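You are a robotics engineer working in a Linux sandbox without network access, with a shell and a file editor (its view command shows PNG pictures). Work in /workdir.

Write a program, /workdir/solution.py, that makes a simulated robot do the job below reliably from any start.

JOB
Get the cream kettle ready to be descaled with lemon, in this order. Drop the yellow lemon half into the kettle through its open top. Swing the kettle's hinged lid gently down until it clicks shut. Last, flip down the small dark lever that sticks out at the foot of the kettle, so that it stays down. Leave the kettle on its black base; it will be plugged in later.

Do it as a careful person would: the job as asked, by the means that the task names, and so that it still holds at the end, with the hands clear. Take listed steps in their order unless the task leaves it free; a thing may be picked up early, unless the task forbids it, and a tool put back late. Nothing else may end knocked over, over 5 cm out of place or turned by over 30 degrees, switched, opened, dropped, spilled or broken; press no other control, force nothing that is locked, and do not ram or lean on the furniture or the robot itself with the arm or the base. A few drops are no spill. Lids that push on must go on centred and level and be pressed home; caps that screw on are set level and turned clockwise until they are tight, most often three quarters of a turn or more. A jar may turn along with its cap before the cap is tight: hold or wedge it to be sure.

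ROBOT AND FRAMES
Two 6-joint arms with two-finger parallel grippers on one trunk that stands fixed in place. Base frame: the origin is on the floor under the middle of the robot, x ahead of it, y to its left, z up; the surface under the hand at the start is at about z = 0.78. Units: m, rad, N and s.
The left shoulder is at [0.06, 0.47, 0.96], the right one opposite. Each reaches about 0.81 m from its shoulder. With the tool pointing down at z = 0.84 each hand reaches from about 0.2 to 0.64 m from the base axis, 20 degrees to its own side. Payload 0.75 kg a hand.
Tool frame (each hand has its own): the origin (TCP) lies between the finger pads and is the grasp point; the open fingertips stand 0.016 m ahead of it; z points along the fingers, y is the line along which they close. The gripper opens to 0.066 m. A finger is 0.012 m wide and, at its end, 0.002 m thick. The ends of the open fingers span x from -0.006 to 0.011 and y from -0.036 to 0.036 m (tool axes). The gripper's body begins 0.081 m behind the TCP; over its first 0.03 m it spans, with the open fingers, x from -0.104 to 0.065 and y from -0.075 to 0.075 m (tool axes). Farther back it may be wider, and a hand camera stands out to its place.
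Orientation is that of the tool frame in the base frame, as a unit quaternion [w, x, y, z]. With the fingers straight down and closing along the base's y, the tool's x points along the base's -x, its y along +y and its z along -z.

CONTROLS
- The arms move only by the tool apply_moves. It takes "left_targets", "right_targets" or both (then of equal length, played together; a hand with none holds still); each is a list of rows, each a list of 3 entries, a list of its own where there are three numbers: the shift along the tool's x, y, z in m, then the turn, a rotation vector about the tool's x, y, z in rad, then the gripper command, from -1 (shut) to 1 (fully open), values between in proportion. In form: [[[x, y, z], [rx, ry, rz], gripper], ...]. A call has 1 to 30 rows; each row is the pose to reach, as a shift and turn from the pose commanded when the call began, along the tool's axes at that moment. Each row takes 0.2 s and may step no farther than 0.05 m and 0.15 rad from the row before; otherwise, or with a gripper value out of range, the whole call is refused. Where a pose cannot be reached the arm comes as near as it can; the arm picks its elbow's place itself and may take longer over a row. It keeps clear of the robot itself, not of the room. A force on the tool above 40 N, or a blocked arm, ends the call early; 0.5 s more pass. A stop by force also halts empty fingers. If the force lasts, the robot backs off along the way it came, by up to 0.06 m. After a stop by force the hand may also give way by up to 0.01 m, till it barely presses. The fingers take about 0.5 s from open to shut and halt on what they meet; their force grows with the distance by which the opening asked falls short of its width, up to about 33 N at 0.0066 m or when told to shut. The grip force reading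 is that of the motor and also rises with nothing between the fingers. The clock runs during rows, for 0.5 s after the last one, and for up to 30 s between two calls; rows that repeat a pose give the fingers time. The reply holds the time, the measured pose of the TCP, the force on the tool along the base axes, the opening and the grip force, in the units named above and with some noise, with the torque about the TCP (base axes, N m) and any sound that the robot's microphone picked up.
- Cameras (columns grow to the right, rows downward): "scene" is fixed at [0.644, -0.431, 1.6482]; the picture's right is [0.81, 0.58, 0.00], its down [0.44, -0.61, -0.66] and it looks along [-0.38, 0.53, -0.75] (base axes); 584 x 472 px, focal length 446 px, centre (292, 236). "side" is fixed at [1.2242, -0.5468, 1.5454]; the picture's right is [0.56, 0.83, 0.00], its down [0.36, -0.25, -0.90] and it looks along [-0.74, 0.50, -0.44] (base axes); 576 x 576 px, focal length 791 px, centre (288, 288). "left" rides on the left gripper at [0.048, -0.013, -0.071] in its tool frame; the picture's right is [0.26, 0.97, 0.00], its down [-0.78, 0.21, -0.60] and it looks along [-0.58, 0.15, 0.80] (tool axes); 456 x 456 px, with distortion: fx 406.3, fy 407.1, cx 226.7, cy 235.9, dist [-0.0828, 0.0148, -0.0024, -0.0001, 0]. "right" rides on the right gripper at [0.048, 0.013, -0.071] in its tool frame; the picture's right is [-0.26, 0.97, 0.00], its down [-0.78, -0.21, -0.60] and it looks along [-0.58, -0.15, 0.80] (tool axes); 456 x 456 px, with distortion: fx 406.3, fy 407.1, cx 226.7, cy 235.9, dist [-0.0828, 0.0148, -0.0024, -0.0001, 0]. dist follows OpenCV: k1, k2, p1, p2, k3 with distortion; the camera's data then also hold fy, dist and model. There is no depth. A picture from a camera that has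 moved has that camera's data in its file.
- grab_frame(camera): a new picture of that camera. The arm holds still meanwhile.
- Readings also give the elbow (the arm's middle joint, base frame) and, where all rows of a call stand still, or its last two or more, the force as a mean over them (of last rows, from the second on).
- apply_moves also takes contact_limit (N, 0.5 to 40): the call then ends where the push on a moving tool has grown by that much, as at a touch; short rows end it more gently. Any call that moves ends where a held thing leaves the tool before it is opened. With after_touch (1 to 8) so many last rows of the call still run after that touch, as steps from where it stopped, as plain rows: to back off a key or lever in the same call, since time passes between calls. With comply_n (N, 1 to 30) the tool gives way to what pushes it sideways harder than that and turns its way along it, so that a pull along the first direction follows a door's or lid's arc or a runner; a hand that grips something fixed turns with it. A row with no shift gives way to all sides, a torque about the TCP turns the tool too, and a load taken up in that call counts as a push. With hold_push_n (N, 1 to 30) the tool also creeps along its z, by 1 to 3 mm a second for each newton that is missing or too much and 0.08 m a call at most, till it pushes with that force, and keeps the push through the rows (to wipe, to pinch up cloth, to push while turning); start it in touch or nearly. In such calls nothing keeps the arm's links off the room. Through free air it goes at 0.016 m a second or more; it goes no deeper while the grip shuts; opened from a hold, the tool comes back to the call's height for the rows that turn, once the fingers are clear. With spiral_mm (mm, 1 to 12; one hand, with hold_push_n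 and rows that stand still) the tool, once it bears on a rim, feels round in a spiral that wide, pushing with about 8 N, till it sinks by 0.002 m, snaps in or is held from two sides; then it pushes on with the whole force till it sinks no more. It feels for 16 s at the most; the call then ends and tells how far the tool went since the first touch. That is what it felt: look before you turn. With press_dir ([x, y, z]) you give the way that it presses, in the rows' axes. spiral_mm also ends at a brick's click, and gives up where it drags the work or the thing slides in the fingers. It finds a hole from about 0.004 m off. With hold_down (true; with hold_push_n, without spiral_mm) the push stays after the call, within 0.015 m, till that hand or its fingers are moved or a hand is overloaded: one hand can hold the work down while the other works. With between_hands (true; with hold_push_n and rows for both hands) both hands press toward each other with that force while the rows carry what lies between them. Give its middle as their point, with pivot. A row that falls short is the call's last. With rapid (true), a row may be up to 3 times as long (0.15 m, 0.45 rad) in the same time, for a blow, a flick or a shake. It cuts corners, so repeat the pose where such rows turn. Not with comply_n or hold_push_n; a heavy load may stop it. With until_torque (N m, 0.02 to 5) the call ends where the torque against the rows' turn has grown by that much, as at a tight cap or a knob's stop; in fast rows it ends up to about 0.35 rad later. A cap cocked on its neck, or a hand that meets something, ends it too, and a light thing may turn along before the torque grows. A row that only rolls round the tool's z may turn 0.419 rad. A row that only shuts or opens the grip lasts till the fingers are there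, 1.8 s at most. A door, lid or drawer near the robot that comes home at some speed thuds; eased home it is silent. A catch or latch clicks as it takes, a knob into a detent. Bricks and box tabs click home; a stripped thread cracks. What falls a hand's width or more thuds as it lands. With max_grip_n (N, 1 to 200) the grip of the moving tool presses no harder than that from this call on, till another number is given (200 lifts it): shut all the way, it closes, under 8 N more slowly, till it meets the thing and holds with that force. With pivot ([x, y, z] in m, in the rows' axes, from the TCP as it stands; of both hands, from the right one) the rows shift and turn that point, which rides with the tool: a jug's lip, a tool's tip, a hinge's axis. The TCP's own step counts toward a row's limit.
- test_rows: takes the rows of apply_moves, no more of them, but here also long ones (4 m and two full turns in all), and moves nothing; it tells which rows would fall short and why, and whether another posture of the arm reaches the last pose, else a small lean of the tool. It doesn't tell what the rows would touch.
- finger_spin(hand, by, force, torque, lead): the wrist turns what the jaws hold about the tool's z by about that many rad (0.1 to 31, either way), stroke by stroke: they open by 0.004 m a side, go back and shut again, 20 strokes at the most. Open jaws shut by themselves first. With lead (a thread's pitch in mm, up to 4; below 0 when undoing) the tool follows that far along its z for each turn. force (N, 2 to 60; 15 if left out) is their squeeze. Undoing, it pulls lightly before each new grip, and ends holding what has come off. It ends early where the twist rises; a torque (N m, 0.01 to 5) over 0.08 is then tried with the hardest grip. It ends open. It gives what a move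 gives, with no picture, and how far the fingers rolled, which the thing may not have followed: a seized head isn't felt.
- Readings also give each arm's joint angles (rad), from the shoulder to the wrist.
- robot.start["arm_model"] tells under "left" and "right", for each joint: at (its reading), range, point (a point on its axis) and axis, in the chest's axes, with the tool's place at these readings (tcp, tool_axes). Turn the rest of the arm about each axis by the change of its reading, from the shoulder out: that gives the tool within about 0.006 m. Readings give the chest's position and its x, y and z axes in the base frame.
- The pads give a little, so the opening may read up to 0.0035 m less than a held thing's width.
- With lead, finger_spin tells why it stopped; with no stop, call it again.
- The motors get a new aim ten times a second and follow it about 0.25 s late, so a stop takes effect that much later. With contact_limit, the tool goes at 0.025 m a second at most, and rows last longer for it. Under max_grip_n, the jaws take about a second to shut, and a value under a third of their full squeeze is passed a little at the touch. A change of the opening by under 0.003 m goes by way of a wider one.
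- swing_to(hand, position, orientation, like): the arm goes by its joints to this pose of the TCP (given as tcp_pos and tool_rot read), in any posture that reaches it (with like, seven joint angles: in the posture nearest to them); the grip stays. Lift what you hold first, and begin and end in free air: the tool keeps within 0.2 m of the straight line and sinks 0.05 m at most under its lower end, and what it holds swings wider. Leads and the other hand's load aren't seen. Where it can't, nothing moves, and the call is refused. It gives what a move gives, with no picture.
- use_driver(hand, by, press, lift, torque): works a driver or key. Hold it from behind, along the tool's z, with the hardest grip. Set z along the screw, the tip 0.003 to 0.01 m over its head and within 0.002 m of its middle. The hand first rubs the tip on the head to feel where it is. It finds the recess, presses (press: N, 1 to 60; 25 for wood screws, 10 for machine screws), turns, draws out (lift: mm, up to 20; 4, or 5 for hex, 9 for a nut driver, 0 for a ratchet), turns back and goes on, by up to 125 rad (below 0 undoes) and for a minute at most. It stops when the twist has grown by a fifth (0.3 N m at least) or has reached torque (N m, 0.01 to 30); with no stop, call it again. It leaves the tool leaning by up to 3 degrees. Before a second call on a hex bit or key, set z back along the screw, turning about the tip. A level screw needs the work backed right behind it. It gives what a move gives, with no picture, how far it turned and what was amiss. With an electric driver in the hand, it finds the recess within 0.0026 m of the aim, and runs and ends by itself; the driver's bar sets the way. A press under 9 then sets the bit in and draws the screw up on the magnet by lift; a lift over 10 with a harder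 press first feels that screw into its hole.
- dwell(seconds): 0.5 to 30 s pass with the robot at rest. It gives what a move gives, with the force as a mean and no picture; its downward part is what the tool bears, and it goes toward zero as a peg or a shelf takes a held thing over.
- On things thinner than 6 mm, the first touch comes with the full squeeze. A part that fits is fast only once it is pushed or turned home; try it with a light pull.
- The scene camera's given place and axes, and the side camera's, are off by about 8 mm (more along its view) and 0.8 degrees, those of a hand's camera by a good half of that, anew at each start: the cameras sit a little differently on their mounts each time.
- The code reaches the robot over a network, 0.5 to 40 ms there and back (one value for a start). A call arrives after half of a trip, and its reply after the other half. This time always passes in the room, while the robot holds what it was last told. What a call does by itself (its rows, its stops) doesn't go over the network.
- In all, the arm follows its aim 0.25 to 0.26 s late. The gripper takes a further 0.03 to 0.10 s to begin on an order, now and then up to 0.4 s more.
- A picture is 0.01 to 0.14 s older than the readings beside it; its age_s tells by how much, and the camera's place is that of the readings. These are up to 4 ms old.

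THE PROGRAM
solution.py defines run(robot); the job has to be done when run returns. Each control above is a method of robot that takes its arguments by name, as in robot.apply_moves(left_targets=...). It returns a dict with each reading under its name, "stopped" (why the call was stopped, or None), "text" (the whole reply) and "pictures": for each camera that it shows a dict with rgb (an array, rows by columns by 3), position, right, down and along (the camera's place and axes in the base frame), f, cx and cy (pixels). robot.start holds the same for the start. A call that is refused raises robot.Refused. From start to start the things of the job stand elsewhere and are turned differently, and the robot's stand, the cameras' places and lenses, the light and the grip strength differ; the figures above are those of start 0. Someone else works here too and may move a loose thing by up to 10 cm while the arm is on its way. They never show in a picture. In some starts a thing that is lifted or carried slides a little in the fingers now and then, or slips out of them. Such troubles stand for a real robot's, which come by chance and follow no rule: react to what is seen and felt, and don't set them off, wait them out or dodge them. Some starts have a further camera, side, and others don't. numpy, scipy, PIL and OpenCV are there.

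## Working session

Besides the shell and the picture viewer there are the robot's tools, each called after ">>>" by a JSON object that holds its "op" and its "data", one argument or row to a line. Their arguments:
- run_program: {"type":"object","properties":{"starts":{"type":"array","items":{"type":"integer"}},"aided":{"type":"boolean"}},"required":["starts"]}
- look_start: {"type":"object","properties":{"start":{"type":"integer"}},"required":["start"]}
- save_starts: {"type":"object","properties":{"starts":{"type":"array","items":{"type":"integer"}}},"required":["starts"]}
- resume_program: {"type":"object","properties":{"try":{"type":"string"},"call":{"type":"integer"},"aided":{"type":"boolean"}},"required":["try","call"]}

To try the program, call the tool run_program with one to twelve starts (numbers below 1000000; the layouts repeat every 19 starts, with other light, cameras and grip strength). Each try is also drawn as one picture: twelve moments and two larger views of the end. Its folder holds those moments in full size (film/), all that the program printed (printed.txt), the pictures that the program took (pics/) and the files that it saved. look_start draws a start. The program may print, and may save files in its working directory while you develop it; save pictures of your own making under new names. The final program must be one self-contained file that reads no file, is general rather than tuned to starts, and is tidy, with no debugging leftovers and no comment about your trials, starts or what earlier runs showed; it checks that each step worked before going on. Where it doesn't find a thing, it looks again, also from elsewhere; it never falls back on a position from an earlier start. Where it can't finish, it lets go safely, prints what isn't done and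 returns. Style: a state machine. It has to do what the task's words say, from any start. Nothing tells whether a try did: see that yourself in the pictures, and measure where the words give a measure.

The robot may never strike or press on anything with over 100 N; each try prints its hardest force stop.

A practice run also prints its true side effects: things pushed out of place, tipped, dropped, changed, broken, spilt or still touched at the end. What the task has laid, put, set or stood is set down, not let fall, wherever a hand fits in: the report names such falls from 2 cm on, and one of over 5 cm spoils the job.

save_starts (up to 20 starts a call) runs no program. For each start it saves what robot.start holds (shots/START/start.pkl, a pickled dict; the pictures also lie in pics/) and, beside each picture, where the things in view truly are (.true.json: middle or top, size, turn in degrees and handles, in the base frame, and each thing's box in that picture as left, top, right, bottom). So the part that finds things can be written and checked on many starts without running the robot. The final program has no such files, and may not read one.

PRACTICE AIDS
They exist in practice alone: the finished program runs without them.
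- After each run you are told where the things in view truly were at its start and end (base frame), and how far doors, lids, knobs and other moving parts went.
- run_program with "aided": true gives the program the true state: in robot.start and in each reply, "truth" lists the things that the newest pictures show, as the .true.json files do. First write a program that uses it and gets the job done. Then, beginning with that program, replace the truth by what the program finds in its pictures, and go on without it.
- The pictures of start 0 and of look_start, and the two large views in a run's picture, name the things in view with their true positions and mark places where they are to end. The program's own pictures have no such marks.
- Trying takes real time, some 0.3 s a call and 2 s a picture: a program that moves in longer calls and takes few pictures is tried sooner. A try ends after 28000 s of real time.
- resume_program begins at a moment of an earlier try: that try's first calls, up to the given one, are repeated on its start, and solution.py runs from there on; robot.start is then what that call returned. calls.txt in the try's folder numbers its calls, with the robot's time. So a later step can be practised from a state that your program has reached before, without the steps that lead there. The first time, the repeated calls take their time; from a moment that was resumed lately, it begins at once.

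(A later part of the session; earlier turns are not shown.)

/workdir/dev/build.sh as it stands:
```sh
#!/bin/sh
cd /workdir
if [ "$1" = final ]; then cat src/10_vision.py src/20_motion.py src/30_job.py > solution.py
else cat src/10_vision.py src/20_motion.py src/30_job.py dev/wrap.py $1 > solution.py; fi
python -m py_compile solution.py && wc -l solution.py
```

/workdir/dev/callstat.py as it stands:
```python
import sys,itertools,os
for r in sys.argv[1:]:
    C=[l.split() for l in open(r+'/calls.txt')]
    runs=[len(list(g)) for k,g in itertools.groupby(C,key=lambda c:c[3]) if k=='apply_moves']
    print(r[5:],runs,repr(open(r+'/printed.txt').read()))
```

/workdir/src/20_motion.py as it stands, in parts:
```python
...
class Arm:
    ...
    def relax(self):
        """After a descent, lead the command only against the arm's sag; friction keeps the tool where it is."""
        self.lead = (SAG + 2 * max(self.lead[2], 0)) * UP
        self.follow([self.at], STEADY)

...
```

```bash
cd /workdir; python dev/pinchstat.py runs/025_*; for s in 316 200; do echo == $s; grep -B3 -A0 "n=3 .*w=0.02" runs/025_start$s/log.txt | grep -B3 "lead=\[ *0\. *0\. " | cut -c1-150 | head -14; done; echo; grep -A14 "== swing_lid" runs/025_start411/log.txt | cut -c1-150 | tail -3;  grep -B8 -A4 "click" runs/025_start411/log.txt | cut -c1-160 | head -14
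```

```text
025_start107 [ 0.4622 -0.0024  [1.0>1.1>0.9 y0.2 ld-0.9] swing n=16 maxz=2.3 maxF=22 ang=[90. 55.]
025_start200 [0.5237 0.0013 0. [0.9>4.5>4.5 y2.1 ld4.4] [0.0>2.0>5.2 y0.7 ld3.8] swing n=17 maxz=3.9 maxF=28 ang=[83. 60.]
025_start316 [0.4724 0.0032 0. [0.4>-0.3>-3.2 y-1.3 ld-0.4] [1.0>0.1>-3.6 y-0.2 ld0.0] swing n=16 maxz=1.8 maxF=22 ang=[90. 55.]
025_start411 [ 0.4695 -0.0072  [-0.5>-0.3>-0.5 y-0.7 ld3.3] swing n=16 maxz=2.6 maxF=24 ang=[90. 55.]
== 316
 67 t=115.9 r n=3 p=[ 0.4722 -0.0796  1.0838] miss=[-0.   1.8  0.8] lead=[ 1.6  5.1 -0.4] ang=[90. 55.  0.] w=0.0459 gf=0.1 F=[-13.6, -9.9, -3.6] 
 68 t=117.0 r n=3 p=[ 0.4724 -0.0737  1.0788] miss=[0.2 1.2 0.4] lead=[ 1.6  4.3 -0.4] ang=[90. 55.  0.] w=0.0459 gf=0.0 F=[-11.3, -9.4, -3.1] 
 69 t=118.0 r n=2 p=[ 0.4722 -0.0739  1.0781] miss=[-0.   1.  -0.3] lead=[0. 0. 2.] ang=[90. 55.  0.] w=0.0459 gf=0.0 F=[8.3, 6.5, 5.5] 
 70 t=120.7 r n=3 p=[ 0.473  -0.0762  1.0752] miss=[ 0.8 -1.3 -3.2] lead=[0. 0. 2.] ang=[90. 55.  0.] w=0.0231 gf=6.6 F=[-3.5, -2.5, 0.4] 
--
 82 t=140.4 r n=3 p=[ 0.4721 -0.0802  1.0846] miss=[-0.1  0.8  0.7] lead=[1.6 4.3 0. ] ang=[90. 55.  0.] w=0.0462 gf=0.0 F=[-16.2, -11.0, -5.3] 
 83 t=141.5 r n=3 p=[ 0.4726 -0.0729  1.0813] miss=[0.3 1.2 1. ] lead=[1.6 4.2 0. ] ang=[90. 55.  0.] w=0.0462 gf=0.1 F=[-15.4, -10.5, -5.3] 
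 84 t=142.4 r n=2 p=[ 0.4726 -0.0731  1.0804] miss=[0.3 1.  0.1] lead=[0.  0.  2.1] ang=[90. 55.  0.] w=0.0462 gf=0.0 F=[8.2, 6.0, 4.9] 
 85 t=144.9 r n=3 p=[ 0.4731 -0.0743  1.0767] miss=[ 0.8 -0.2 -3.6] lead=[0.  0.  2.1] ang=[90. 55.  0.] w=0.0235 gf=5.0 F=[-1.5, -0.4, -0.4] 
== swing_lid
 86 t=146.1 r n=3 p=[ 0.4731 -0.071   1.0775] miss=[-0.  -4.8 -0. ] lead=[0.  0.  2.1] ang=[90. 55.  0.] w=0.0235 gf=5.5 F=[-15.9, -11.4, -1.3] 
== 200
 55 t=93.1 r n=3 p=[ 0.5193 -0.0833  1.0816] miss=[-0.9  0.7 -0.4] lead=[0.4 1.6 4.4] ang=[77. 60.  0.] w=0.0461 gf=0.1 F=[-17.8, -10.9, -5.3] 
 56 t=94.3 r n=3 p=[ 0.5212 -0.0769  1.0789] miss=[-0.6  0.4  0.9] lead=[0.5 1.6 4.4] ang=[77. 60.  0.] w=0.0461 gf=0.0 F=[-18.0, -9.8, -3.9] 
 57 t=95.2 r n=2 p=[ 0.5227 -0.0769  1.0825] miss=[0.9 0.4 4.5] lead=[ 0.   0.  10.7] ang=[77. 60.  0.] w=0.0461 gf=0.0 F=[-16.7, -8.7, -6.1] 
 58 t=98.0 r n=3 p=[ 0.5215 -0.0752  1.0825] miss=[-0.3  2.1  4.5] lead=[ 0.   0.  10.7] ang=[77. 60.  0.] w=0.0228 gf=6.5 F=[-6.8, -2.1, -0.1] 
--
 71 t=118.8 r n=3 p=[ 0.52   -0.0846  1.0807] miss=[-1.3  0.1 -0. ] lead=[-0.4  2.8  3.8] ang=[83. 60.  0.] w=0.046 gf=0.1 F=[-19.3, -9.1, -5.5] 
 72 t=119.9 r n=3 p=[ 0.5211 -0.0772  1.0754] miss=[-0.9  1.2  0. ] lead=[0.  2.8 3.8] ang=[83. 60.  0.] w=0.046 gf=0.1 F=[-18.6, -9.9, -4.7] 
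 73 t=120.9 r n=2 p=[ 0.5215 -0.0775  1.0774] miss=[-0.5  0.9  2. ] lead=[0.  0.  9.7] ang=[83. 60.  0.] w=0.046 gf=0.0 F=[-17.7, -7.3, -6.5] 
 74 t=123.6 r n=3 p=[ 0.5219 -0.0777  1.0806] miss=[-0.1  0.7  5.2] lead=[0.  0.  9.7] ang=[83. 60.  0.] w=0.0232 gf=7.0 F=[-4.6, -3.3, 0.2] 
== swing_lid
 75 t=124.8 r n=3 p=[ 0.5212 -0.072   1.0816] miss=[-0.8 -2.4  0.2] lead=[0.  0.  9.7] ang=[83. 60.  0.] w=0.0232 gf=7.2 F=[-19.9, -11.1, -7.9] 

 71 t=113.6 r n=3 p=[ 0.4702 -0.0037  1.0373] miss=[-0.8  0.8  1. ] lead=[0.  3.  6.3] ang=[90. 55.  0.] w=0.0234 gf=7.0 F=[-8.6, -7.9, 1.0] 
 72 t=114.5 r n=2 p=[ 0.4703 -0.0023  1.0348] miss=[-0.7  1.   1. ] lead=[0.  3.  6.1] ang=[90. 55.  0.] w=0.0234 gf=6.4 F=[-7.1, -7.2, 2.4] 
 73 t=115.5 r n=2 p=[ 0.4705 -0.0013  1.0339] miss=[-0.5  0.9  2.6] lead=[0.  2.9 5.9] ang=[90. 55.  0.] w=0.0234 gf=6.9 F=[0.8, -1.3, 6.5] 
 68 t=110.1 r n=3 p=[ 0.4703 -0.0184  1.0572] miss=[-0.6  0.4  1.2] lead=[0.  3.  7.2] ang=[90. 55.  0.] w=0.0234 gf=6.7 F=[-16.6, -15.1, -0.3] 
 69 t=111.3 r n=3 p=[ 0.4704 -0.0126  1.0511] miss=[-0.6  0.7  1.2] lead=[0.  3.  6.9] ang=[90. 55.  0.] w=0.0234 gf=6.9 F=[-18.4, -14.9, -0.1] 
 70 t=112.4 r n=3 p=[ 0.4702 -0.008   1.0445] miss=[-0.8  0.5  1.2] lead=[0.  3.  6.6] ang=[90. 55.  0.] w=0.0234 gf=6.8 F=[-17.6, -14.1, 0.2] 
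 71 t=113.6 r n=3 p=[ 0.4702 -0.0037  1.0373] miss=[-0.8  0.8  1. ] lead=[0.  3.  6.3] ang=[90. 55.  0.] w=0.0234 gf=7.0 F=[-8.6, -7.9, 1.0] 
 72 t=114.5 r n=2 p=[ 0.4703 -0.0023  1.0348] miss=[-0.7  1.   1. ] lead=[0.  3.  6.1] ang=[90. 55.  0.] w=0.0234 gf=6.4 F=[-7.1, -7.2, 2.4] 
 73 t=115.5 r n=2 p=[ 0.4705 -0.0013  1.0339] miss=[-0.5  0.9  2.6] lead=[0.  2.9 5.9] ang=[90. 55.  0.] w=0.0234 gf=6.9 F=[0.8, -1.3, 6.5] 
 74 t=116.4 r n=2 p=[4.7070e-01 3.0000e-04 1.0302e+00] miss=[-0.3  1.5  1.4] lead=[0.  2.8 4.5] ang=[90. 55.  0.] w=0.0234 gf=7.1 F=[1.5, 0.8, 5.7] 
 75 t=117.3 r n=2 p=[0.47   0.0012 1.0279] miss=[-1.1  1.4  1.6] lead=[0.  2.3 4.1] ang=[90. 55.  0.] w=0.0234 gf=6.7 F=[2.4, 1.6, 5.2] 
 76 t=118.4 r n=2 p=[0.4698 0.0018 1.0251] miss=[-1.3  1.2  1.4] lead=[0.2 1.8 3.4] ang=[90. 55.  0.] w=0.0234 gf=7.3 F=[1.6, 1.7, 4.8]  heard: click
 77 t=119.3 r n=2 p=[0.4697 0.0017 1.0249] miss=[-1.4  1.1  1.2] lead=[0.  0.  8.7] ang=[90. 55.  0.] w=0.0234 gf=6.9 F=[-12.6, -7.3, -0.3] 
 78 t=120.7 r n=3 p=[4.6980e-01 5.0000e-04 1.0266e+00] miss=[-1.3 -0.1  2.9] lead=[0.  0.  8.7] ang=[90. 55.  0.] w=0.0463 gf=0.1 F=[-16.4, -12.1, -5.9] 
 79 t=122.2 r n=5 p=[ 0.4736 -0.0373  1.0516] miss=[  2.8   3.  -22.1] lead=[0. 0. 0.] ang=[90. 55.  0.] w=0.0463 gf=0.1 F=[17.6, 13.8, 1.1] 
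 80 t=123.6 r n=3 p=[ 0.4728 -0.0381  1.0512] miss=[  2.    2.2 -22.5] lead=[0. 0. 0.] ang=[90. 55.  0.] w=0.066 gf=0.1 F=[4.4, 5.0, -2.9] 
--
```

```bash
cd /workdir; sed -i 's/self.lead = (SAG + 2 \* max(self.lead\[2\], 0)) \* UP/self.lead = (SAG + max(self.lead[2], 0)) * UP/' src/20_motion.py; diff -r src dev/src_v23; dev/build.sh; ls runs | tail -5
```

```text
diff -r src/20_motion.py dev/src_v23/20_motion.py
287,288c287,288
<         """After a descent, lead the command only against the arm's sag; friction keeps the tool where it is."""
<         self.lead = (SAG + max(self.lead[2], 0)) * UP
---
>         """Lead the command by no more than the arm sags; friction keeps the tool where it is."""
>         self.lead = SAG * UP
diff -r src/30_job.py dev/src_v23/30_job.py
51c51
<         self.empty_places, self.pinch_drift = [], np.zeros(3)
---
>         self.empty_places = []
316c316
<         arm.creep_to(route[0] - np.r_[self.pinch_drift, 0, 0, 0])
---
>         arm.creep_to(route[0])
322,324c322,323
<         miss = (KNOB_PINCH - apply(inverse(arm.tool), kettle.knob(kettle.lid))) * [1, 0, 1]
<         if np.linalg.norm(miss) > KNOB_TOLERANCE and self.visits[State.GRASP_KNOB] < 4:
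<             self.pinch_drift += 0.6 * arm.tool[:3, :3] @ miss
---
>         across, _, along = apply(inverse(arm.tool), kettle.knob(kettle.lid)) - KNOB_PINCH
>         if np.hypot(across, along) > KNOB_TOLERANCE and self.visits[State.GRASP_KNOB] < 4:
1346 solution.py
024_start411
025_start107
025_start200
025_start316
025_start411
```

>>> {"op": "run_program", "data": {
  "starts": [411,316,200,409,220,216],
  "aided": true
}}

```text
start 411: the program ran to its end; ended at 164 s after 100 calls; force stops 0; side effects: none; picture: runs/026_start411/film.png
truly, at the start (base frame, m): lemon half middle [0.388, 0.199, 0.797], turned -44.0 degrees; kettle middle [0.47, -0.031, 0.894], turned -90.0 degrees; kettle lid middle [0.471, -0.053, 1.052], turned to 81.8 degrees (shut 0.0, open 82.0); kettle switch middle [0.373, -0.056, 0.818], turned to 0.0 degrees (shut 0.0, open 14.0); kettle base plug middle [0.438, -0.33, 0.801], turned -90.0 degrees; kettle base middle [0.47, 0.0, 0.791], turned -90.0 degrees
truly, at the end (base frame, m): lemon half middle [0.483, -0.018, 0.827], turned -31.0 degrees; kettle middle [0.47, -0.031, 0.894], turned -91.0 degrees; kettle lid middle [0.471, -0.003, 0.995], turned to -0.0 degrees (shut 0.0, open 82.0); kettle switch middle [0.374, -0.053, 0.809], turned to 14.0 degrees (shut 0.0, open 14.0); kettle base plug middle [0.438, -0.33, 0.801], turned -90.0 degrees; kettle base cord middle [0.451, -0.201, 0.789]
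truly, parts that move: kettle lid turns from 0 (shut) to 82 (open) degrees: 81.8 at the start, -0 to 82 on the way, -0 at the end; kettle switch turns from 0 (shut) to 14 (open) degrees: 0 at the start, 0 to 14 on the way, 14 at the end; left table drawer slides from 0 (shut) to 320 (open) mm: 0 at the start, 0 to 0 on the way, 0 at the end; right table drawer slides from 0 (shut) to 320 (open) mm: 0 at the start, 0 to 0 on the way, 0 at the end
maxF 23.4 [LEMON] [LID] [LEVER]

start 316: the program ran to its end; ended at 170 s after 101 calls; force stops 0; side effects: none; picture: runs/026_start316/film.png
truly, at the start (base frame, m): lemon half middle [0.388, 0.199, 0.797], turned -44.0 degrees; kettle middle [0.47, -0.031, 0.894], turned -90.0 degrees; kettle lid middle [0.471, -0.053, 1.052], turned to 81.8 degrees (shut 0.0, open 82.0); kettle switch middle [0.373, -0.056, 0.818], turned to 0.0 degrees (shut 0.0, open 14.0); kettle base cord middle [0.451, -0.201, 0.789]
truly, at the end (base frame, m): lemon half middle [0.474, -0.003, 0.827], turned -47.0 degrees; kettle middle [0.469, -0.03, 0.894], turned -91.0 degrees; kettle lid middle [0.47, -0.002, 0.995], turned to -0.0 degrees (shut 0.0, open 82.0); kettle switch middle [0.374, -0.052, 0.809], turned to 14.0 degrees (shut 0.0, open 14.0); kettle base plug middle [0.438, -0.33, 0.801], turned -90.0 degrees
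truly, parts that move: kettle lid turns from 0 (shut) to 82 (open) degrees: 81.8 at the start, -0 to 82 on the way, -0 at the end; kettle switch turns from 0 (shut) to 14 (open) degrees: 0 at the start, 0 to 14 on the way, 14 at the end; right table drawer slides from 0 (shut) to 320 (open) mm: 0 at the start, 0 to 0 on the way, 0 at the end
maxF 23.1 [LEMON] [LID] [LEVER]

start 200: the program ran to its end; ended at 164 s after 99 calls; force stops 0; side effects: none; picture: runs/026_start200/film.png
truly, at the start (base frame, m): lemon half middle [0.469, 0.21, 0.797], turned -79.0 degrees; kettle middle [0.52, -0.031, 0.894], turned -90.0 degrees; kettle lid middle [0.521, -0.053, 1.052], turned to 81.8 degrees (shut 0.0, open 82.0); kettle switch middle [0.423, -0.056, 0.818], turned to 0.0 degrees (shut 0.0, open 14.0); kettle base plug middle [0.488, -0.33, 0.801], turned -90.0 degrees
truly, at the end (base frame, m): lemon half middle [0.54, -0.038, 0.827], turned -107.0 degrees; kettle middle [0.52, -0.03, 0.894], turned -91.0 degrees; kettle lid middle [0.521, -0.002, 0.995], turned to -0.0 degrees (shut 0.0, open 82.0); kettle switch middle [0.424, -0.051, 0.809], turned to 14.0 degrees (shut 0.0, open 14.0); kettle base plug middle [0.488, -0.33, 0.801], turned -90.0 degrees
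truly, parts that move: kettle lid turns from 0 (shut) to 82 (open) degrees: 81.8 at the start, -0 to 81.8 on the way, -0 at the end; kettle switch turns from 0 (shut) to 14 (open) degrees: 0 at the start, 0 to 14 on the way, 14 at the end
maxF 25.3 [LEMON] [LID] [LEVER]

start 409: the program ran to its end; ended at 164 s after 99 calls; force stops 0; side effects: none; picture: runs/026_start409/film.png
truly, at the start (base frame, m): lemon half middle [0.469, 0.21, 0.797], turned -79.0 degrees; kettle middle [0.52, -0.032, 0.894], turned -90.0 degrees; kettle lid middle [0.521, -0.053, 1.052], turned to 81.8 degrees (shut 0.0, open 82.0); kettle switch middle [0.423, -0.056, 0.818], turned to 0.0 degrees (shut 0.0, open 14.0)
truly, at the end (base frame, m): lemon half middle [0.538, -0.034, 0.827], turned -115.0 degrees; kettle middle [0.519, -0.03, 0.894], turned -91.0 degrees; kettle lid middle [0.52, -0.002, 0.995], turned to -0.0 degrees (shut 0.0, open 82.0); kettle switch middle [0.423, -0.052, 0.809], turned to 14.0 degrees (shut 0.0, open 14.0); kettle base plug middle [0.488, -0.33, 0.801], turned -90.0 degrees
truly, parts that move: kettle lid turns from 0 (shut) to 82 (open) degrees: 81.8 at the start, -0 to 81.9 on the way, -0 at the end; kettle switch turns from 0 (shut) to 14 (open) degrees: 0 at the start, 0 to 14 on the way, 14 at the end; right table drawer slides from 0 (shut) to 320 (open) mm: 0 at the start, 0 to 0 on the way, 0 at the end
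maxF 26.7 [LEMON] [LID] [LEVER]

start 220: the program ran to its end; ended at 162 s after 100 calls; force stops 0; side effects: none; picture: runs/026_start220/film.png
truly, at the start (base frame, m): lemon half middle [0.407, 0.1, 0.797], turned 135.0 degrees; kettle middle [0.47, -0.082, 0.894], turned -90.0 degrees; kettle lid middle [0.471, -0.103, 1.052], turned to 81.8 degrees (shut 0.0, open 82.0); kettle switch middle [0.373, -0.106, 0.818], turned to 0.0 degrees (shut 0.0, open 14.0)
truly, at the end (base frame, m): lemon half middle [0.49, -0.077, 0.827], turned 169.0 degrees; kettle middle [0.468, -0.08, 0.894], turned -92.0 degrees; kettle lid middle [0.47, -0.052, 0.995], turned to -0.0 degrees (shut 0.0, open 82.0); kettle switch middle [0.371, -0.099, 0.809], turned to 14.0 degrees (shut 0.0, open 14.0); kettle base plug middle [0.438, -0.38, 0.801], turned -90.0 degrees; kettle base cord middle [0.451, -0.251, 0.789]
truly, parts that move: kettle lid turns from 0 (shut) to 82 (open) degrees: 81.8 at the start, -0 to 81.9 on the way, -0 at the end; kettle switch turns from 0 (shut) to 14 (open) degrees: 0 at the start, 0 to 14 on the way, 14 at the end; right table drawer slides from 0 (shut) to 320 (open) mm: 0 at the start, 0 to 0 on the way, 0 at the end
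maxF 24.7 [LEMON] [LID] [LEVER]

start 216: the program ran to its end; ended at 225 s after 136 calls; force stops 0; side effects: none; picture: runs/026_start216/film.png
truly, at the start (base frame, m): lemon half middle [0.526, 0.193, 0.797], turned -11.0 degrees; kettle middle [0.52, -0.082, 0.894], turned -90.0 degrees; kettle lid middle [0.521, -0.103, 1.052], turned to 81.8 degrees (shut 0.0, open 82.0); kettle switch middle [0.423, -0.106, 0.818], turned to 0.0 degrees (shut 0.0, open 14.0)
truly, at the end (base frame, m): lemon half middle [0.546, -0.09, 0.827], turned -13.0 degrees; kettle middle [0.519, -0.082, 0.894], turned -90.0 degrees; kettle lid middle [0.52, -0.054, 0.995], turned to -0.0 degrees (shut 0.0, open 82.0); kettle switch middle [0.423, -0.105, 0.809], turned to 14.0 degrees (shut 0.0, open 14.0); kettle base plug middle [0.488, -0.38, 0.801], turned -90.0 degrees
truly, parts that move: kettle lid turns from 0 (shut) to 82 (open) degrees: 81.8 at the start, -0 to 82 on the way, -0 at the end; kettle switch turns from 0 (shut) to 14 (open) degrees: 0 at the start, 0 to 14 on the way, 14 at the end; right table drawer slides from 0 (shut) to 320 (open) mm: 0 at the start, 0 to 0 on the way, 0 at the end
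maxF 22.4 find_kettle find_lemon reach_lemon grasp_lemon reach_lemon grasp_lemon carry_lemon drop_lemon check_lemon check_lid grasp_knob grasp_knob grasp_knob swing_lid check_lid [LEVER]
```

```bash
cd /workdir; python dev/pinchstat.py runs/026_*; dev/build.sh final; grep -c "development logging" solution.py; grep -nE "open\(|pickle|truth|imwrite" solution.py; python -m pyflakes solution.py 2>/dev/null; awk 'length>120' solution.py | wc -l; sha1sum solution.py; cp solution.py dev/solution_v27_final.py
```

```text
026_start200 [0.5237 0.0013 0. [-0.8>-0.8>-1.0 y1.0 ld2.9] swing n=17 maxz=2.4 maxF=25 ang=[77. 60.]
026_start216 [ 0.5193 -0.0482  [-0.4>0.5>4.0 y-2.8 ld-3.0] [-0.6>-0.9>-0.5 y-1.8 ld-1.4] [1.8>1.7>1.1 y-0.7 ld-2.4] swing n=16 maxz=2.5 maxF=22 ang=[89. 55.]
026_start220 [ 0.4788 -0.0455  [-0.1>-0.1>-0.2 y-2.2 ld-4.2] swing n=17 maxz=3.0 maxF=23 ang=[89. 55.]
026_start316 [0.4724 0.0032 0. [0.2>0.2>-1.8 y-0.3 ld-0.5] swing n=16 maxz=1.8 maxF=22 ang=[90. 55.]
026_start409 [ 0.5189 -0.0135  [-0.8>-0.9>-1.1 y-0.7 ld-1.8] swing n=17 maxz=3.2 maxF=25 ang=[78. 60.]
026_start411 [ 0.4695 -0.0072  [1.1>1.1>-0.7 y0.3 ld4.1] swing n=16 maxz=2.8 maxF=21 ang=[90. 55.]
1273 solution.py
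0
0
4daf9f1e077692e18eb243f6b190d50b2b68380a  solution.py
```

>>> {"op": "run_program", "data": {
  "starts": [412,413,414,415,416,417,418,419,420,421]
}}

```text
start 412: the program ran to its end; ended at 164 s after 98 calls; force stops 0; side effects: none; picture: runs/027_start412/film.png
truly, at the start (base frame, m): lemon half middle [0.455, 0.203, 0.797], turned 124.0 degrees; kettle middle [0.47, -0.081, 0.894], turned -90.0 degrees; kettle lid middle [0.471, -0.103, 1.052], turned to 81.8 degrees (shut 0.0, open 82.0); kettle switch middle [0.373, -0.106, 0.818], turned to 0.0 degrees (shut 0.0, open 14.0); ribbed glass middle [0.4, 0.82, 1.388], turned -90.0 degrees; kettle base middle [0.47, -0.05, 0.791], turned -90.0 degrees; kettle base cord middle [0.451, -0.251, 0.789]
truly, at the end (base frame, m): lemon half middle [0.489, -0.071, 0.827], turned 132.0 degrees; kettle middle [0.469, -0.08, 0.894], turned -91.0 degrees; kettle lid middle [0.47, -0.052, 0.995], turned to -0.0 degrees (shut 0.0, open 82.0); kettle switch middle [0.373, -0.102, 0.809], turned to 14.0 degrees (shut 0.0, open 14.0); kettle base plug middle [0.438, -0.38, 0.801], turned -90.0 degrees; kettle base cord middle [0.451, -0.251, 0.789]
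truly, parts that move: kettle lid turns from 0 (shut) to 82 (open) degrees: 81.8 at the start, -0 to 82 on the way, -0 at the end; kettle switch turns from 0 (shut) to 14 (open) degrees: 0 at the start, 0 to 14 on the way, 14 at the end; left table drawer slides from 0 (shut) to 320 (open) mm: 0 at the start, 0 to 0 on the way, 0 at the end; right table drawer slides from 0 (shut) to 320 (open) mm: 0 at the start, 0 to 0 on the way, 0 at the end

start 413: the program ran to its end; ended at 160 s after 99 calls; force stops 0; side effects: none; picture: runs/027_start413/film.png
truly, at the start (base frame, m): lemon half middle [0.397, 0.173, 0.797], turned -149.0 degrees; kettle middle [0.47, -0.081, 0.894], turned -90.0 degrees; kettle lid middle [0.471, -0.103, 1.052], turned to 81.8 degrees (shut 0.0, open 82.0); kettle switch middle [0.373, -0.106, 0.818], turned to 0.0 degrees (shut 0.0, open 14.0); ribbed glass middle [0.4, 0.82, 1.388], turned -90.0 degrees; kettle base cord middle [0.451, -0.251, 0.789]; kettle base plug middle [0.438, -0.38, 0.801], turned -90.0 degrees; ribbed glass middle [0.5, 0.82, 1.388], turned -90.0 degrees
truly, at the end (base frame, m): lemon half middle [0.49, -0.079, 0.827], turned -103.0 degrees; kettle middle [0.467, -0.077, 0.894], turned -93.0 degrees; kettle lid middle [0.47, -0.049, 0.995], turned to -0.0 degrees (shut 0.0, open 82.0); kettle switch middle [0.371, -0.095, 0.809], turned to 14.0 degrees (shut 0.0, open 14.0); kettle base plug middle [0.438, -0.38, 0.801], turned -90.0 degrees; kettle base cord middle [0.451, -0.251, 0.789]
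truly, parts that move: kettle lid turns from 0 (shut) to 82 (open) degrees: 81.8 at the start, -0 to 82 on the way, -0 at the end; kettle switch turns from 0 (shut) to 14 (open) degrees: 0 at the start, 0 to 14 on the way, 14 at the end; left table drawer slides from 0 (shut) to 320 (open) mm: 0 at the start, 0 to 0 on the way, 0 at the end; right table drawer slides from 0 (shut) to 320 (open) mm: 0 at the start, 0 to 0 on the way, 0 at the end

start 414: the program ran to its end; ended at 109 s after 79 calls; force stops 0; side effects: none; picture: runs/027_start414/film.png
truly, at the start (base frame, m): lemon half middle [0.357, 0.13, 0.797], turned -33.0 degrees; kettle middle [0.42, -0.131, 0.894], turned -90.0 degrees; kettle lid middle [0.421, -0.153, 1.052], turned to 81.8 degrees (shut 0.0, open 82.0); kettle switch middle [0.323, -0.156, 0.818], turned to 0.0 degrees (shut 0.0, open 14.0); ribbed glass middle [0.45, 0.77, 1.388], turned -90.0 degrees; kettle base cord middle [0.401, -0.301, 0.789]; kettle base middle [0.42, -0.1, 0.791], turned -90.0 degrees; kettle base plug middle [0.388, -0.43, 0.801], turned -90.0 degrees; honey jar middle [0.57, 0.77, 1.378], turned 0.0 degrees
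truly, at the end (base frame, m): lemon half middle [0.404, 0.005, 0.811], turned -43.0 degrees; kettle middle [0.42, -0.131, 0.894], turned -90.0 degrees; kettle lid middle [0.421, -0.153, 1.052], turned to 81.8 degrees (shut 0.0, open 82.0); kettle switch middle [0.323, -0.156, 0.818], turned to 0.0 degrees (shut 0.0, open 14.0); kettle base plug middle [0.388, -0.43, 0.801], turned -90.0 degrees; kettle base cord middle [0.401, -0.301, 0.789]; ribbed glass middle [0.45, 0.77, 1.388], turned -90.0 degrees; ice cube middle [0.566, -0.352, 0.792], turned 147.0 degrees; ice cube middle [0.553, -0.317, 0.792], turned 148.0 degrees
truly, parts that move: kettle lid turns from 0 (shut) to 82 (open) degrees: 81.8 at the start, 81.8 to 81.8 on the way, 81.8 at the end; kettle switch turns from 0 (shut) to 14 (open) degrees: 0 at the start, 0 to 0 on the way, 0 at the end
CARRY_LEMON: the left arm stopped: stopped in row 12 (left hand): the held thing left the tool; the commanded pose is now the measured one
REACH_LEMON: neither hand can get there
REACH_LEMON: neither hand can get there
REACH_LEMON: neither hand can get there
REACH_LEMON: neither hand can get there
REACH_LEMON: neither hand can get there
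REACH_LEMON: neither hand can get there
REACH_LEMON: neither hand can get there
REACH_LEMON: neither hand can get there
REACH_LEMON: neither hand can get there
Not done: the lemon is not in the kettle.
Not done: the lid is not shut.
Not done: the lever is not down.

start 415: the program ran to its end; ended at 159 s after 99 calls; force stops 0; side effects: none; picture: runs/027_start415/film.png
truly, at the start (base frame, m): lemon half middle [0.454, 0.151, 0.797], turned -174.0 degrees; kettle middle [0.42, -0.081, 0.894], turned -90.0 degrees; kettle lid middle [0.421, -0.103, 1.052], turned to 81.8 degrees (shut 0.0, open 82.0); kettle switch middle [0.323, -0.106, 0.818], turned to 0.0 degrees (shut 0.0, open 14.0); kettle base cord middle [0.401, -0.251, 0.789]; kettle base plug middle [0.388, -0.38, 0.801], turned -90.0 degrees; kettle base middle [0.42, -0.05, 0.791], turned -90.0 degrees
truly, at the end (base frame, m): lemon half middle [0.426, -0.059, 0.827], turned -172.0 degrees; kettle middle [0.418, -0.079, 0.894], turned -92.0 degrees; kettle lid middle [0.42, -0.051, 0.995], turned to -0.0 degrees (shut 0.0, open 82.0); kettle switch middle [0.322, -0.099, 0.809], turned to 14.0 degrees (shut 0.0, open 14.0); kettle base plug middle [0.388, -0.38, 0.801], turned -90.0 degrees; kettle base cord middle [0.401, -0.251, 0.788]
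truly, parts that move: kettle lid turns from 0 (shut) to 82 (open) degrees: 81.8 at the start, -0 to 81.8 on the way, -0 at the end; kettle switch turns from 0 (shut) to 14 (open) degrees: 0 at the start, 0 to 14 on the way, 14 at the end; right table drawer slides from 0 (shut) to 320 (open) mm: 0 at the start, 0 to 0 on the way, 0 at the end

start 416: the program ran to its end; ended at 161 s after 100 calls; force stops 0; side effects: none; picture: runs/027_start416/film.png
truly, at the start (base frame, m): lemon half middle [0.355, 0.241, 0.797], turned -48.0 degrees; kettle middle [0.42, -0.081, 0.894], turned -90.0 degrees; kettle lid middle [0.421, -0.103, 1.052], turned to 81.8 degrees (shut 0.0, open 82.0); kettle switch middle [0.323, -0.106, 0.818], turned to 0.0 degrees (shut 0.0, open 14.0); kettle base cord middle [0.401, -0.251, 0.789]; kettle base middle [0.42, -0.05, 0.791], turned -90.0 degrees
truly, at the end (base frame, m): lemon half middle [0.432, -0.063, 0.827], turned -86.0 degrees; kettle middle [0.418, -0.08, 0.894], turned -91.0 degrees; kettle lid middle [0.419, -0.052, 0.995], turned to -0.0 degrees (shut 0.0, open 82.0); kettle switch middle [0.322, -0.101, 0.809], turned to 14.0 degrees (shut 0.0, open 14.0); kettle base plug middle [0.388, -0.38, 0.801], turned -90.0 degrees; kettle base cord middle [0.401, -0.251, 0.788]
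truly, parts that move: kettle lid turns from 0 (shut) to 82 (open) degrees: 81.8 at the start, -0 to 82 on the way, -0 at the end; kettle switch turns from 0 (shut) to 14 (open) degrees: 0 at the start, 0 to 14 on the way, 14 at the end

start 417: the program ran to its end; ended at 157 s after 99 calls; force stops 0; side effects: none; picture: runs/027_start417/film.png
truly, at the start (base frame, m): lemon half middle [0.353, 0.095, 0.797], turned -163.0 degrees; kettle middle [0.42, -0.081, 0.894], turned -90.0 degrees; kettle lid middle [0.421, -0.103, 1.052], turned to 81.8 degrees (shut 0.0, open 82.0); kettle switch middle [0.323, -0.106, 0.818], turned to 0.0 degrees (shut 0.0, open 14.0); kettle base cord middle [0.401, -0.251, 0.789]; kettle base plug middle [0.388, -0.38, 0.801], turned -90.0 degrees; ribbed glass middle [0.45, 0.82, 1.388], turned -90.0 degrees; kettle base middle [0.42, -0.05, 0.791], turned -90.0 degrees
truly, at the end (base frame, m): lemon half middle [0.426, -0.053, 0.827], turned -162.0 degrees; kettle middle [0.418, -0.079, 0.894], turned -92.0 degrees; kettle lid middle [0.419, -0.051, 0.995], turned to -0.0 degrees (shut 0.0, open 82.0); kettle switch middle [0.322, -0.1, 0.809], turned to 14.0 degrees (shut 0.0, open 14.0); kettle base plug middle [0.388, -0.38, 0.801], turned -90.0 degrees; kettle base cord middle [0.401, -0.251, 0.789]
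truly, parts that move: kettle lid turns from 0 (shut) to 82 (open) degrees: 81.8 at the start, -0 to 82 on the way, -0 at the end; kettle switch turns from 0 (shut) to 14 (open) degrees: 0 at the start, 0 to 14 on the way, 14 at the end; right table drawer slides from 0 (shut) to 320 (open) mm: 0 at the start, 0 to 0 on the way, 0 at the end; left table drawer slides from 0 (shut) to 320 (open) mm: 0 at the start, 0 to 0 on the way, 0 at the end

start 418: the program ran to its end; ended at 160 s after 99 calls; force stops 0; side effects: none; picture: runs/027_start418/film.png
truly, at the start (base frame, m): lemon half middle [0.487, 0.147, 0.797], turned 91.0 degrees; kettle middle [0.47, -0.131, 0.894], turned -90.0 degrees; kettle lid middle [0.471, -0.153, 1.052], turned to 81.8 degrees (shut 0.0, open 82.0); kettle switch middle [0.373, -0.156, 0.818], turned to 0.0 degrees (shut 0.0, open 14.0); kettle base cord middle [0.451, -0.301, 0.789]; kettle base middle [0.47, -0.1, 0.791], turned -90.0 degrees
truly, at the end (base frame, m): lemon half middle [0.491, -0.142, 0.827], turned 65.0 degrees; kettle middle [0.469, -0.13, 0.894], turned -91.0 degrees; kettle lid middle [0.47, -0.102, 0.995], turned to -0.0 degrees (shut 0.0, open 82.0); kettle switch middle [0.373, -0.152, 0.809], turned to 14.0 degrees (shut 0.0, open 14.0); kettle base plug middle [0.438, -0.43, 0.801], turned -90.0 degrees; kettle base cord middle [0.451, -0.301, 0.789]
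truly, parts that move: kettle lid turns from 0 (shut) to 82 (open) degrees: 81.8 at the start, -0 to 81.9 on the way, -0 at the end; kettle switch turns from 0 (shut) to 14 (open) degrees: 0 at the start, 0 to 14 on the way, 14 at the end

start 419: the program ran to its end; ended at 172 s after 103 calls; force stops 0; side effects: none; picture: runs/027_start419/film.png
truly, at the start (base frame, m): lemon half middle [0.459, 0.249, 0.797], turned -152.0 degrees; kettle middle [0.47, -0.081, 0.894], turned -90.0 degrees; kettle lid middle [0.471, -0.103, 1.052], turned to 81.8 degrees (shut 0.0, open 82.0); kettle switch middle [0.373, -0.106, 0.818], turned to 0.0 degrees (shut 0.0, open 14.0); ribbed glass middle [0.4, 0.82, 1.388], turned -90.0 degrees; kettle base middle [0.47, -0.05, 0.791], turned -90.0 degrees
truly, at the end (base frame, m): lemon half middle [0.476, -0.071, 0.827], turned 164.0 degrees; kettle middle [0.469, -0.078, 0.894], turned -90.0 degrees; kettle lid middle [0.469, -0.05, 0.995], turned to -0.0 degrees (shut 0.0, open 82.0); kettle switch middle [0.373, -0.101, 0.809], turned to 14.0 degrees (shut 0.0, open 14.0); kettle base plug middle [0.438, -0.38, 0.801], turned -90.0 degrees; kettle base cord middle [0.451, -0.251, 0.789]; ribbed glass middle [0.4, 0.82, 1.388], turned -90.0 degrees
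truly, parts that move: kettle lid turns from 0 (shut) to 82 (open) degrees: 81.8 at the start, -0 to 82 on the way, -0 at the end; kettle switch turns from 0 (shut) to 14 (open) degrees: 0 at the start, 0 to 14 on the way, 14 at the end; right table drawer slides from 0 (shut) to 320 (open) mm: 0 at the start, 0 to 0 on the way, 0 at the end

start 420: the program ran to its end; ended at 163 s after 98 calls; force stops 0; side effects: none; picture: runs/027_start420/film.png
truly, at the start (base frame, m): lemon half middle [0.466, 0.121, 0.797], turned 78.0 degrees; kettle middle [0.52, -0.081, 0.894], turned -90.0 degrees; kettle lid middle [0.521, -0.103, 1.052], turned to 81.8 degrees (shut 0.0, open 82.0); kettle switch middle [0.423, -0.106, 0.818], turned to 0.0 degrees (shut 0.0, open 14.0); ribbed glass middle [0.45, 0.82, 1.388], turned -90.0 degrees
truly, at the end (base frame, m): lemon half middle [0.546, -0.087, 0.827], turned 87.0 degrees; kettle middle [0.519, -0.079, 0.894], turned -91.0 degrees; kettle lid middle [0.521, -0.051, 0.995], turned to -0.0 degrees (shut 0.0, open 82.0); kettle switch middle [0.423, -0.1, 0.809], turned to 14.0 degrees (shut 0.0, open 14.0); kettle base plug middle [0.488, -0.38, 0.801], turned -90.0 degrees; kettle base cord middle [0.501, -0.251, 0.789]
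truly, parts that move: kettle lid turns from 0 (shut) to 82 (open) degrees: 81.8 at the start, -0 to 81.8 on the way, -0 at the end; kettle switch turns from 0 (shut) to 14 (open) degrees: 0 at the start, 0 to 14 on the way, 14 at the end; right table drawer slides from 0 (shut) to 320 (open) mm: 0 at the start, 0 to 0 on the way, 0 at the end

start 421: the program ran to its end; ended at 157 s after 97 calls; force stops 0; side effects: none; picture: runs/027_start421/film.png
truly, at the start (base frame, m): lemon half middle [0.416, 0.099, 0.797], turned 156.0 degrees; kettle middle [0.47, -0.081, 0.894], turned -90.0 degrees; kettle lid middle [0.471, -0.103, 1.052], turned to 81.8 degrees (shut 0.0, open 82.0); kettle switch middle [0.373, -0.106, 0.818], turned to 0.0 degrees (shut 0.0, open 14.0); kettle base cord middle [0.451, -0.251, 0.789]; kettle base plug middle [0.438, -0.38, 0.801], turned -90.0 degrees
truly, at the end (base frame, m): lemon half middle [0.477, -0.08, 0.827], turned 135.0 degrees; kettle middle [0.469, -0.077, 0.894], turned -94.0 degrees; kettle lid middle [0.471, -0.049, 0.995], turned to -0.0 degrees (shut 0.0, open 82.0); kettle switch middle [0.372, -0.094, 0.809], turned to 14.0 degrees (shut 0.0, open 14.0); kettle base plug middle [0.438, -0.38, 0.801], turned -90.0 degrees; kettle base cord middle [0.451, -0.251, 0.789]
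truly, parts that move: kettle lid turns from 0 (shut) to 82 (open) degrees: 81.8 at the start, -0 to 81.8 on the way, -0 at the end; kettle switch turns from 0 (shut) to 14 (open) degrees: 0 at the start, 0 to 14 on the way, 14 at the end; right table drawer slides from 0 (shut) to 320 (open) mm: 0 at the start, 0 to 0 on the way, 0 at the end
```

View /workdir/runs/027_start414/film.png

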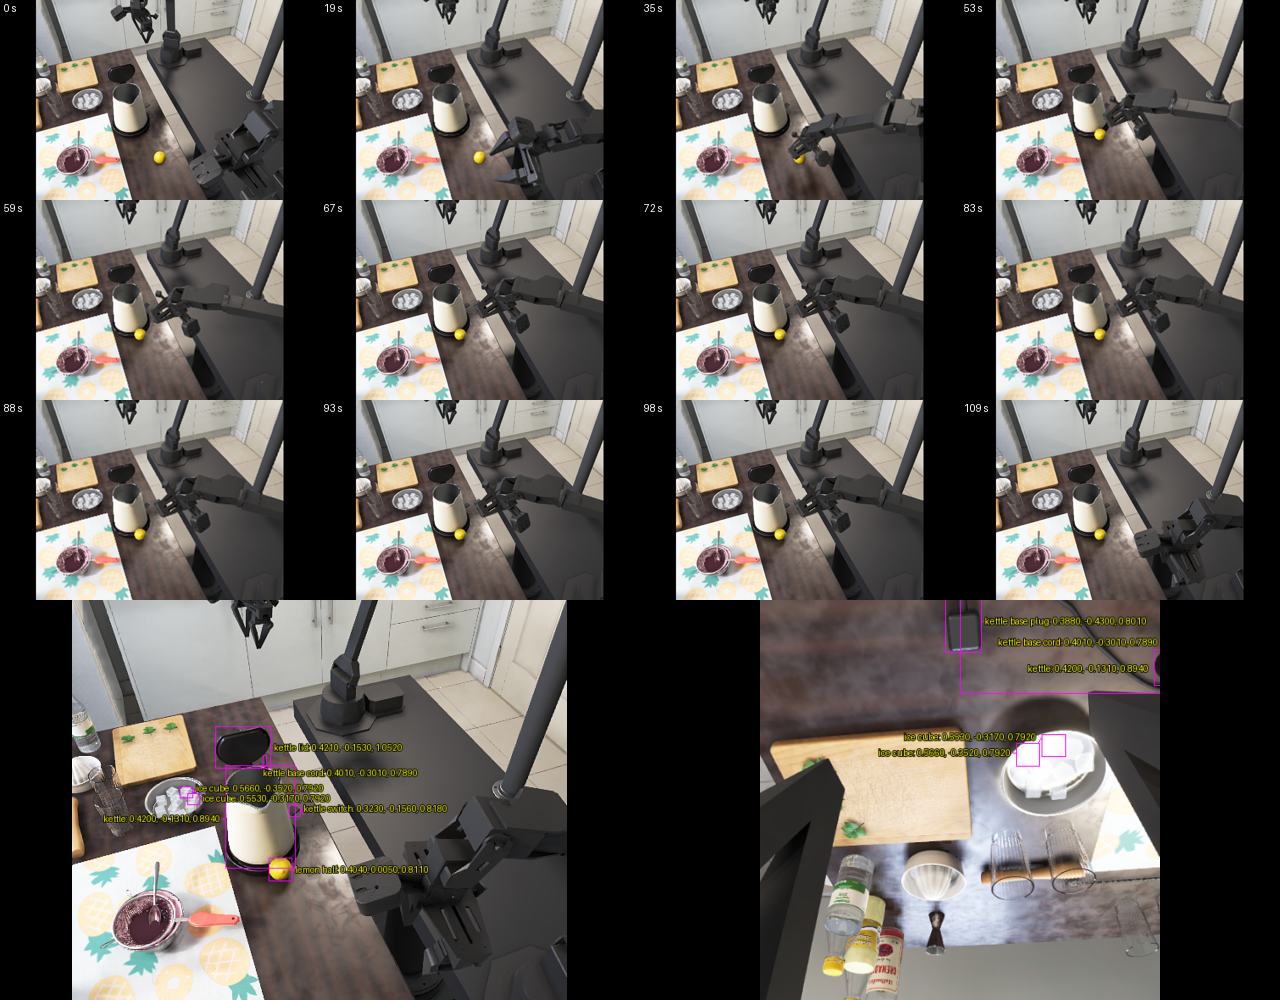

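```bash
cd /workdir; python dev/callstat.py runs/027_*| cut -c1-150; cat runs/027_start414/calls.txt | paste - - - - ; ls runs/027_start414/pics | grep png | tr '\n' ' '
```

```text
027_start412 [2, 1, 1, 1, 1, 1, 1, 11, 2, 2, 1, 1, 1, 1, 1, 1, 1, 3, 26, 1, 1, 10, 1] ''
027_start413 [2, 1, 1, 1, 1, 1, 1, 11, 2, 2, 1, 1, 1, 1, 1, 1, 4, 27, 1, 1, 11, 1] ''
027_start414 [2, 1, 1, 1, 1, 1, 1, 12, 4, 4, 3, 3, 3, 3, 3, 3, 4] 'CARRY_LEMON: the left arm stopped: stopped in row 12 (left hand): the held thing le
027_start415 [2, 1, 1, 1, 1, 1, 1, 11, 2, 2, 1, 1, 1, 1, 1, 1, 3, 29, 1, 1, 10, 1] ''
027_start416 [2, 1, 1, 1, 1, 1, 1, 11, 2, 2, 1, 1, 1, 1, 1, 1, 3, 28, 1, 1, 12, 1] ''
027_start417 [2, 1, 1, 1, 1, 1, 1, 11, 2, 2, 1, 1, 1, 1, 1, 1, 4, 27, 1, 1, 11, 1] ''
027_start418 [2, 1, 1, 1, 1, 1, 1, 11, 2, 2, 1, 1, 1, 1, 1, 1, 4, 27, 1, 1, 11, 1] ''
027_start419 [2, 1, 1, 1, 1, 1, 1, 11, 2, 2, 1, 1, 1, 1, 1, 1, 1, 1, 1, 3, 27, 1, 1, 10, 1] ''
027_start420 [2, 1, 1, 1, 1, 1, 1, 11, 2, 2, 1, 1, 1, 1, 1, 1, 3, 27, 1, 1, 11, 1] ''
027_start421 [2, 1, 1, 1, 1, 1, 1, 11, 2, 2, 1, 1, 1, 1, 1, 1, 4, 27, 1, 1, 9, 1] ''
1 0.2 s grab_frame	2 0.2 s grab_frame	3 13.7 s grab_frame	4 13.7 s grab_frame
5 16.2 s apply_moves	6 17.7 s apply_moves	7 17.8 s grab_frame	8 19.3 s apply_moves
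9 19.3 s grab_frame	10 20.9 s apply_moves	11 20.9 s grab_frame	12 22.2 s apply_moves
13 22.2 s grab_frame	14 28.7 s apply_moves	15 28.7 s grab_frame	16 33.6 s apply_moves
17 33.6 s grab_frame	18 35.4 s apply_moves	19 35.4 s grab_frame	20 36.6 s apply_moves
21 37.7 s apply_moves	22 39.0 s apply_moves	23 40.3 s apply_moves	24 41.2 s apply_moves
25 43.4 s apply_moves	26 44.7 s apply_moves	27 47.6 s apply_moves	28 49.1 s apply_moves
29 50.7 s apply_moves	30 52.2 s apply_moves	31 53.3 s apply_moves	32 53.3 s grab_frame
33 53.4 s grab_frame	34 56.2 s apply_moves	35 57.3 s apply_moves	36 58.9 s apply_moves
37 60.0 s apply_moves	38 60.0 s grab_frame	39 60.0 s grab_frame	40 62.9 s apply_moves
41 64.0 s apply_moves	42 65.5 s apply_moves	43 66.6 s apply_moves	44 66.6 s grab_frame
45 66.7 s grab_frame	46 69.8 s apply_moves	47 71.0 s apply_moves	48 72.1 s apply_moves
49 72.1 s grab_frame	50 72.1 s grab_frame	51 75.2 s apply_moves	52 76.3 s apply_moves
53 77.4 s apply_moves	54 77.4 s grab_frame	55 77.5 s grab_frame	56 80.3 s apply_moves
57 81.5 s apply_moves	58 82.6 s apply_moves	59 82.6 s grab_frame	60 82.6 s grab_frame
61 85.5 s apply_moves	62 86.6 s apply_moves	63 87.7 s apply_moves	64 87.8 s grab_frame
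65 87.8 s grab_frame	66 90.7 s apply_moves	67 91.8 s apply_moves	68 93.0 s apply_moves
69 93.0 s grab_frame	70 93.0 s grab_frame	71 96.0 s apply_moves	72 97.1 s apply_moves
73 98.2 s apply_moves	74 98.2 s grab_frame	75 98.3 s grab_frame	76 101.3 s apply_moves
77 102.4 s apply_moves	78 103.5 s apply_moves	79 109.3 s apply_moves	
000_left.png 000_right.png 000_scene.png 000_side.png 001_scene.png 002_side.png 003_scene.png 004_side.png 007_left.png 010_left.png 012_left.png 014_left.png 017_left.png 019_left.png 022_left.png 038_scene.png 039_side.png 045_scene.png 046_side.png 052_scene.png 053_side.png 058_scene.png 059_side.png 064_scene.png 065_side.png 070_scene.png 071_side.png 076_scene.png 077_side.png 082_scene.png 083_side.png 088_scene.png 089_side.png 
```

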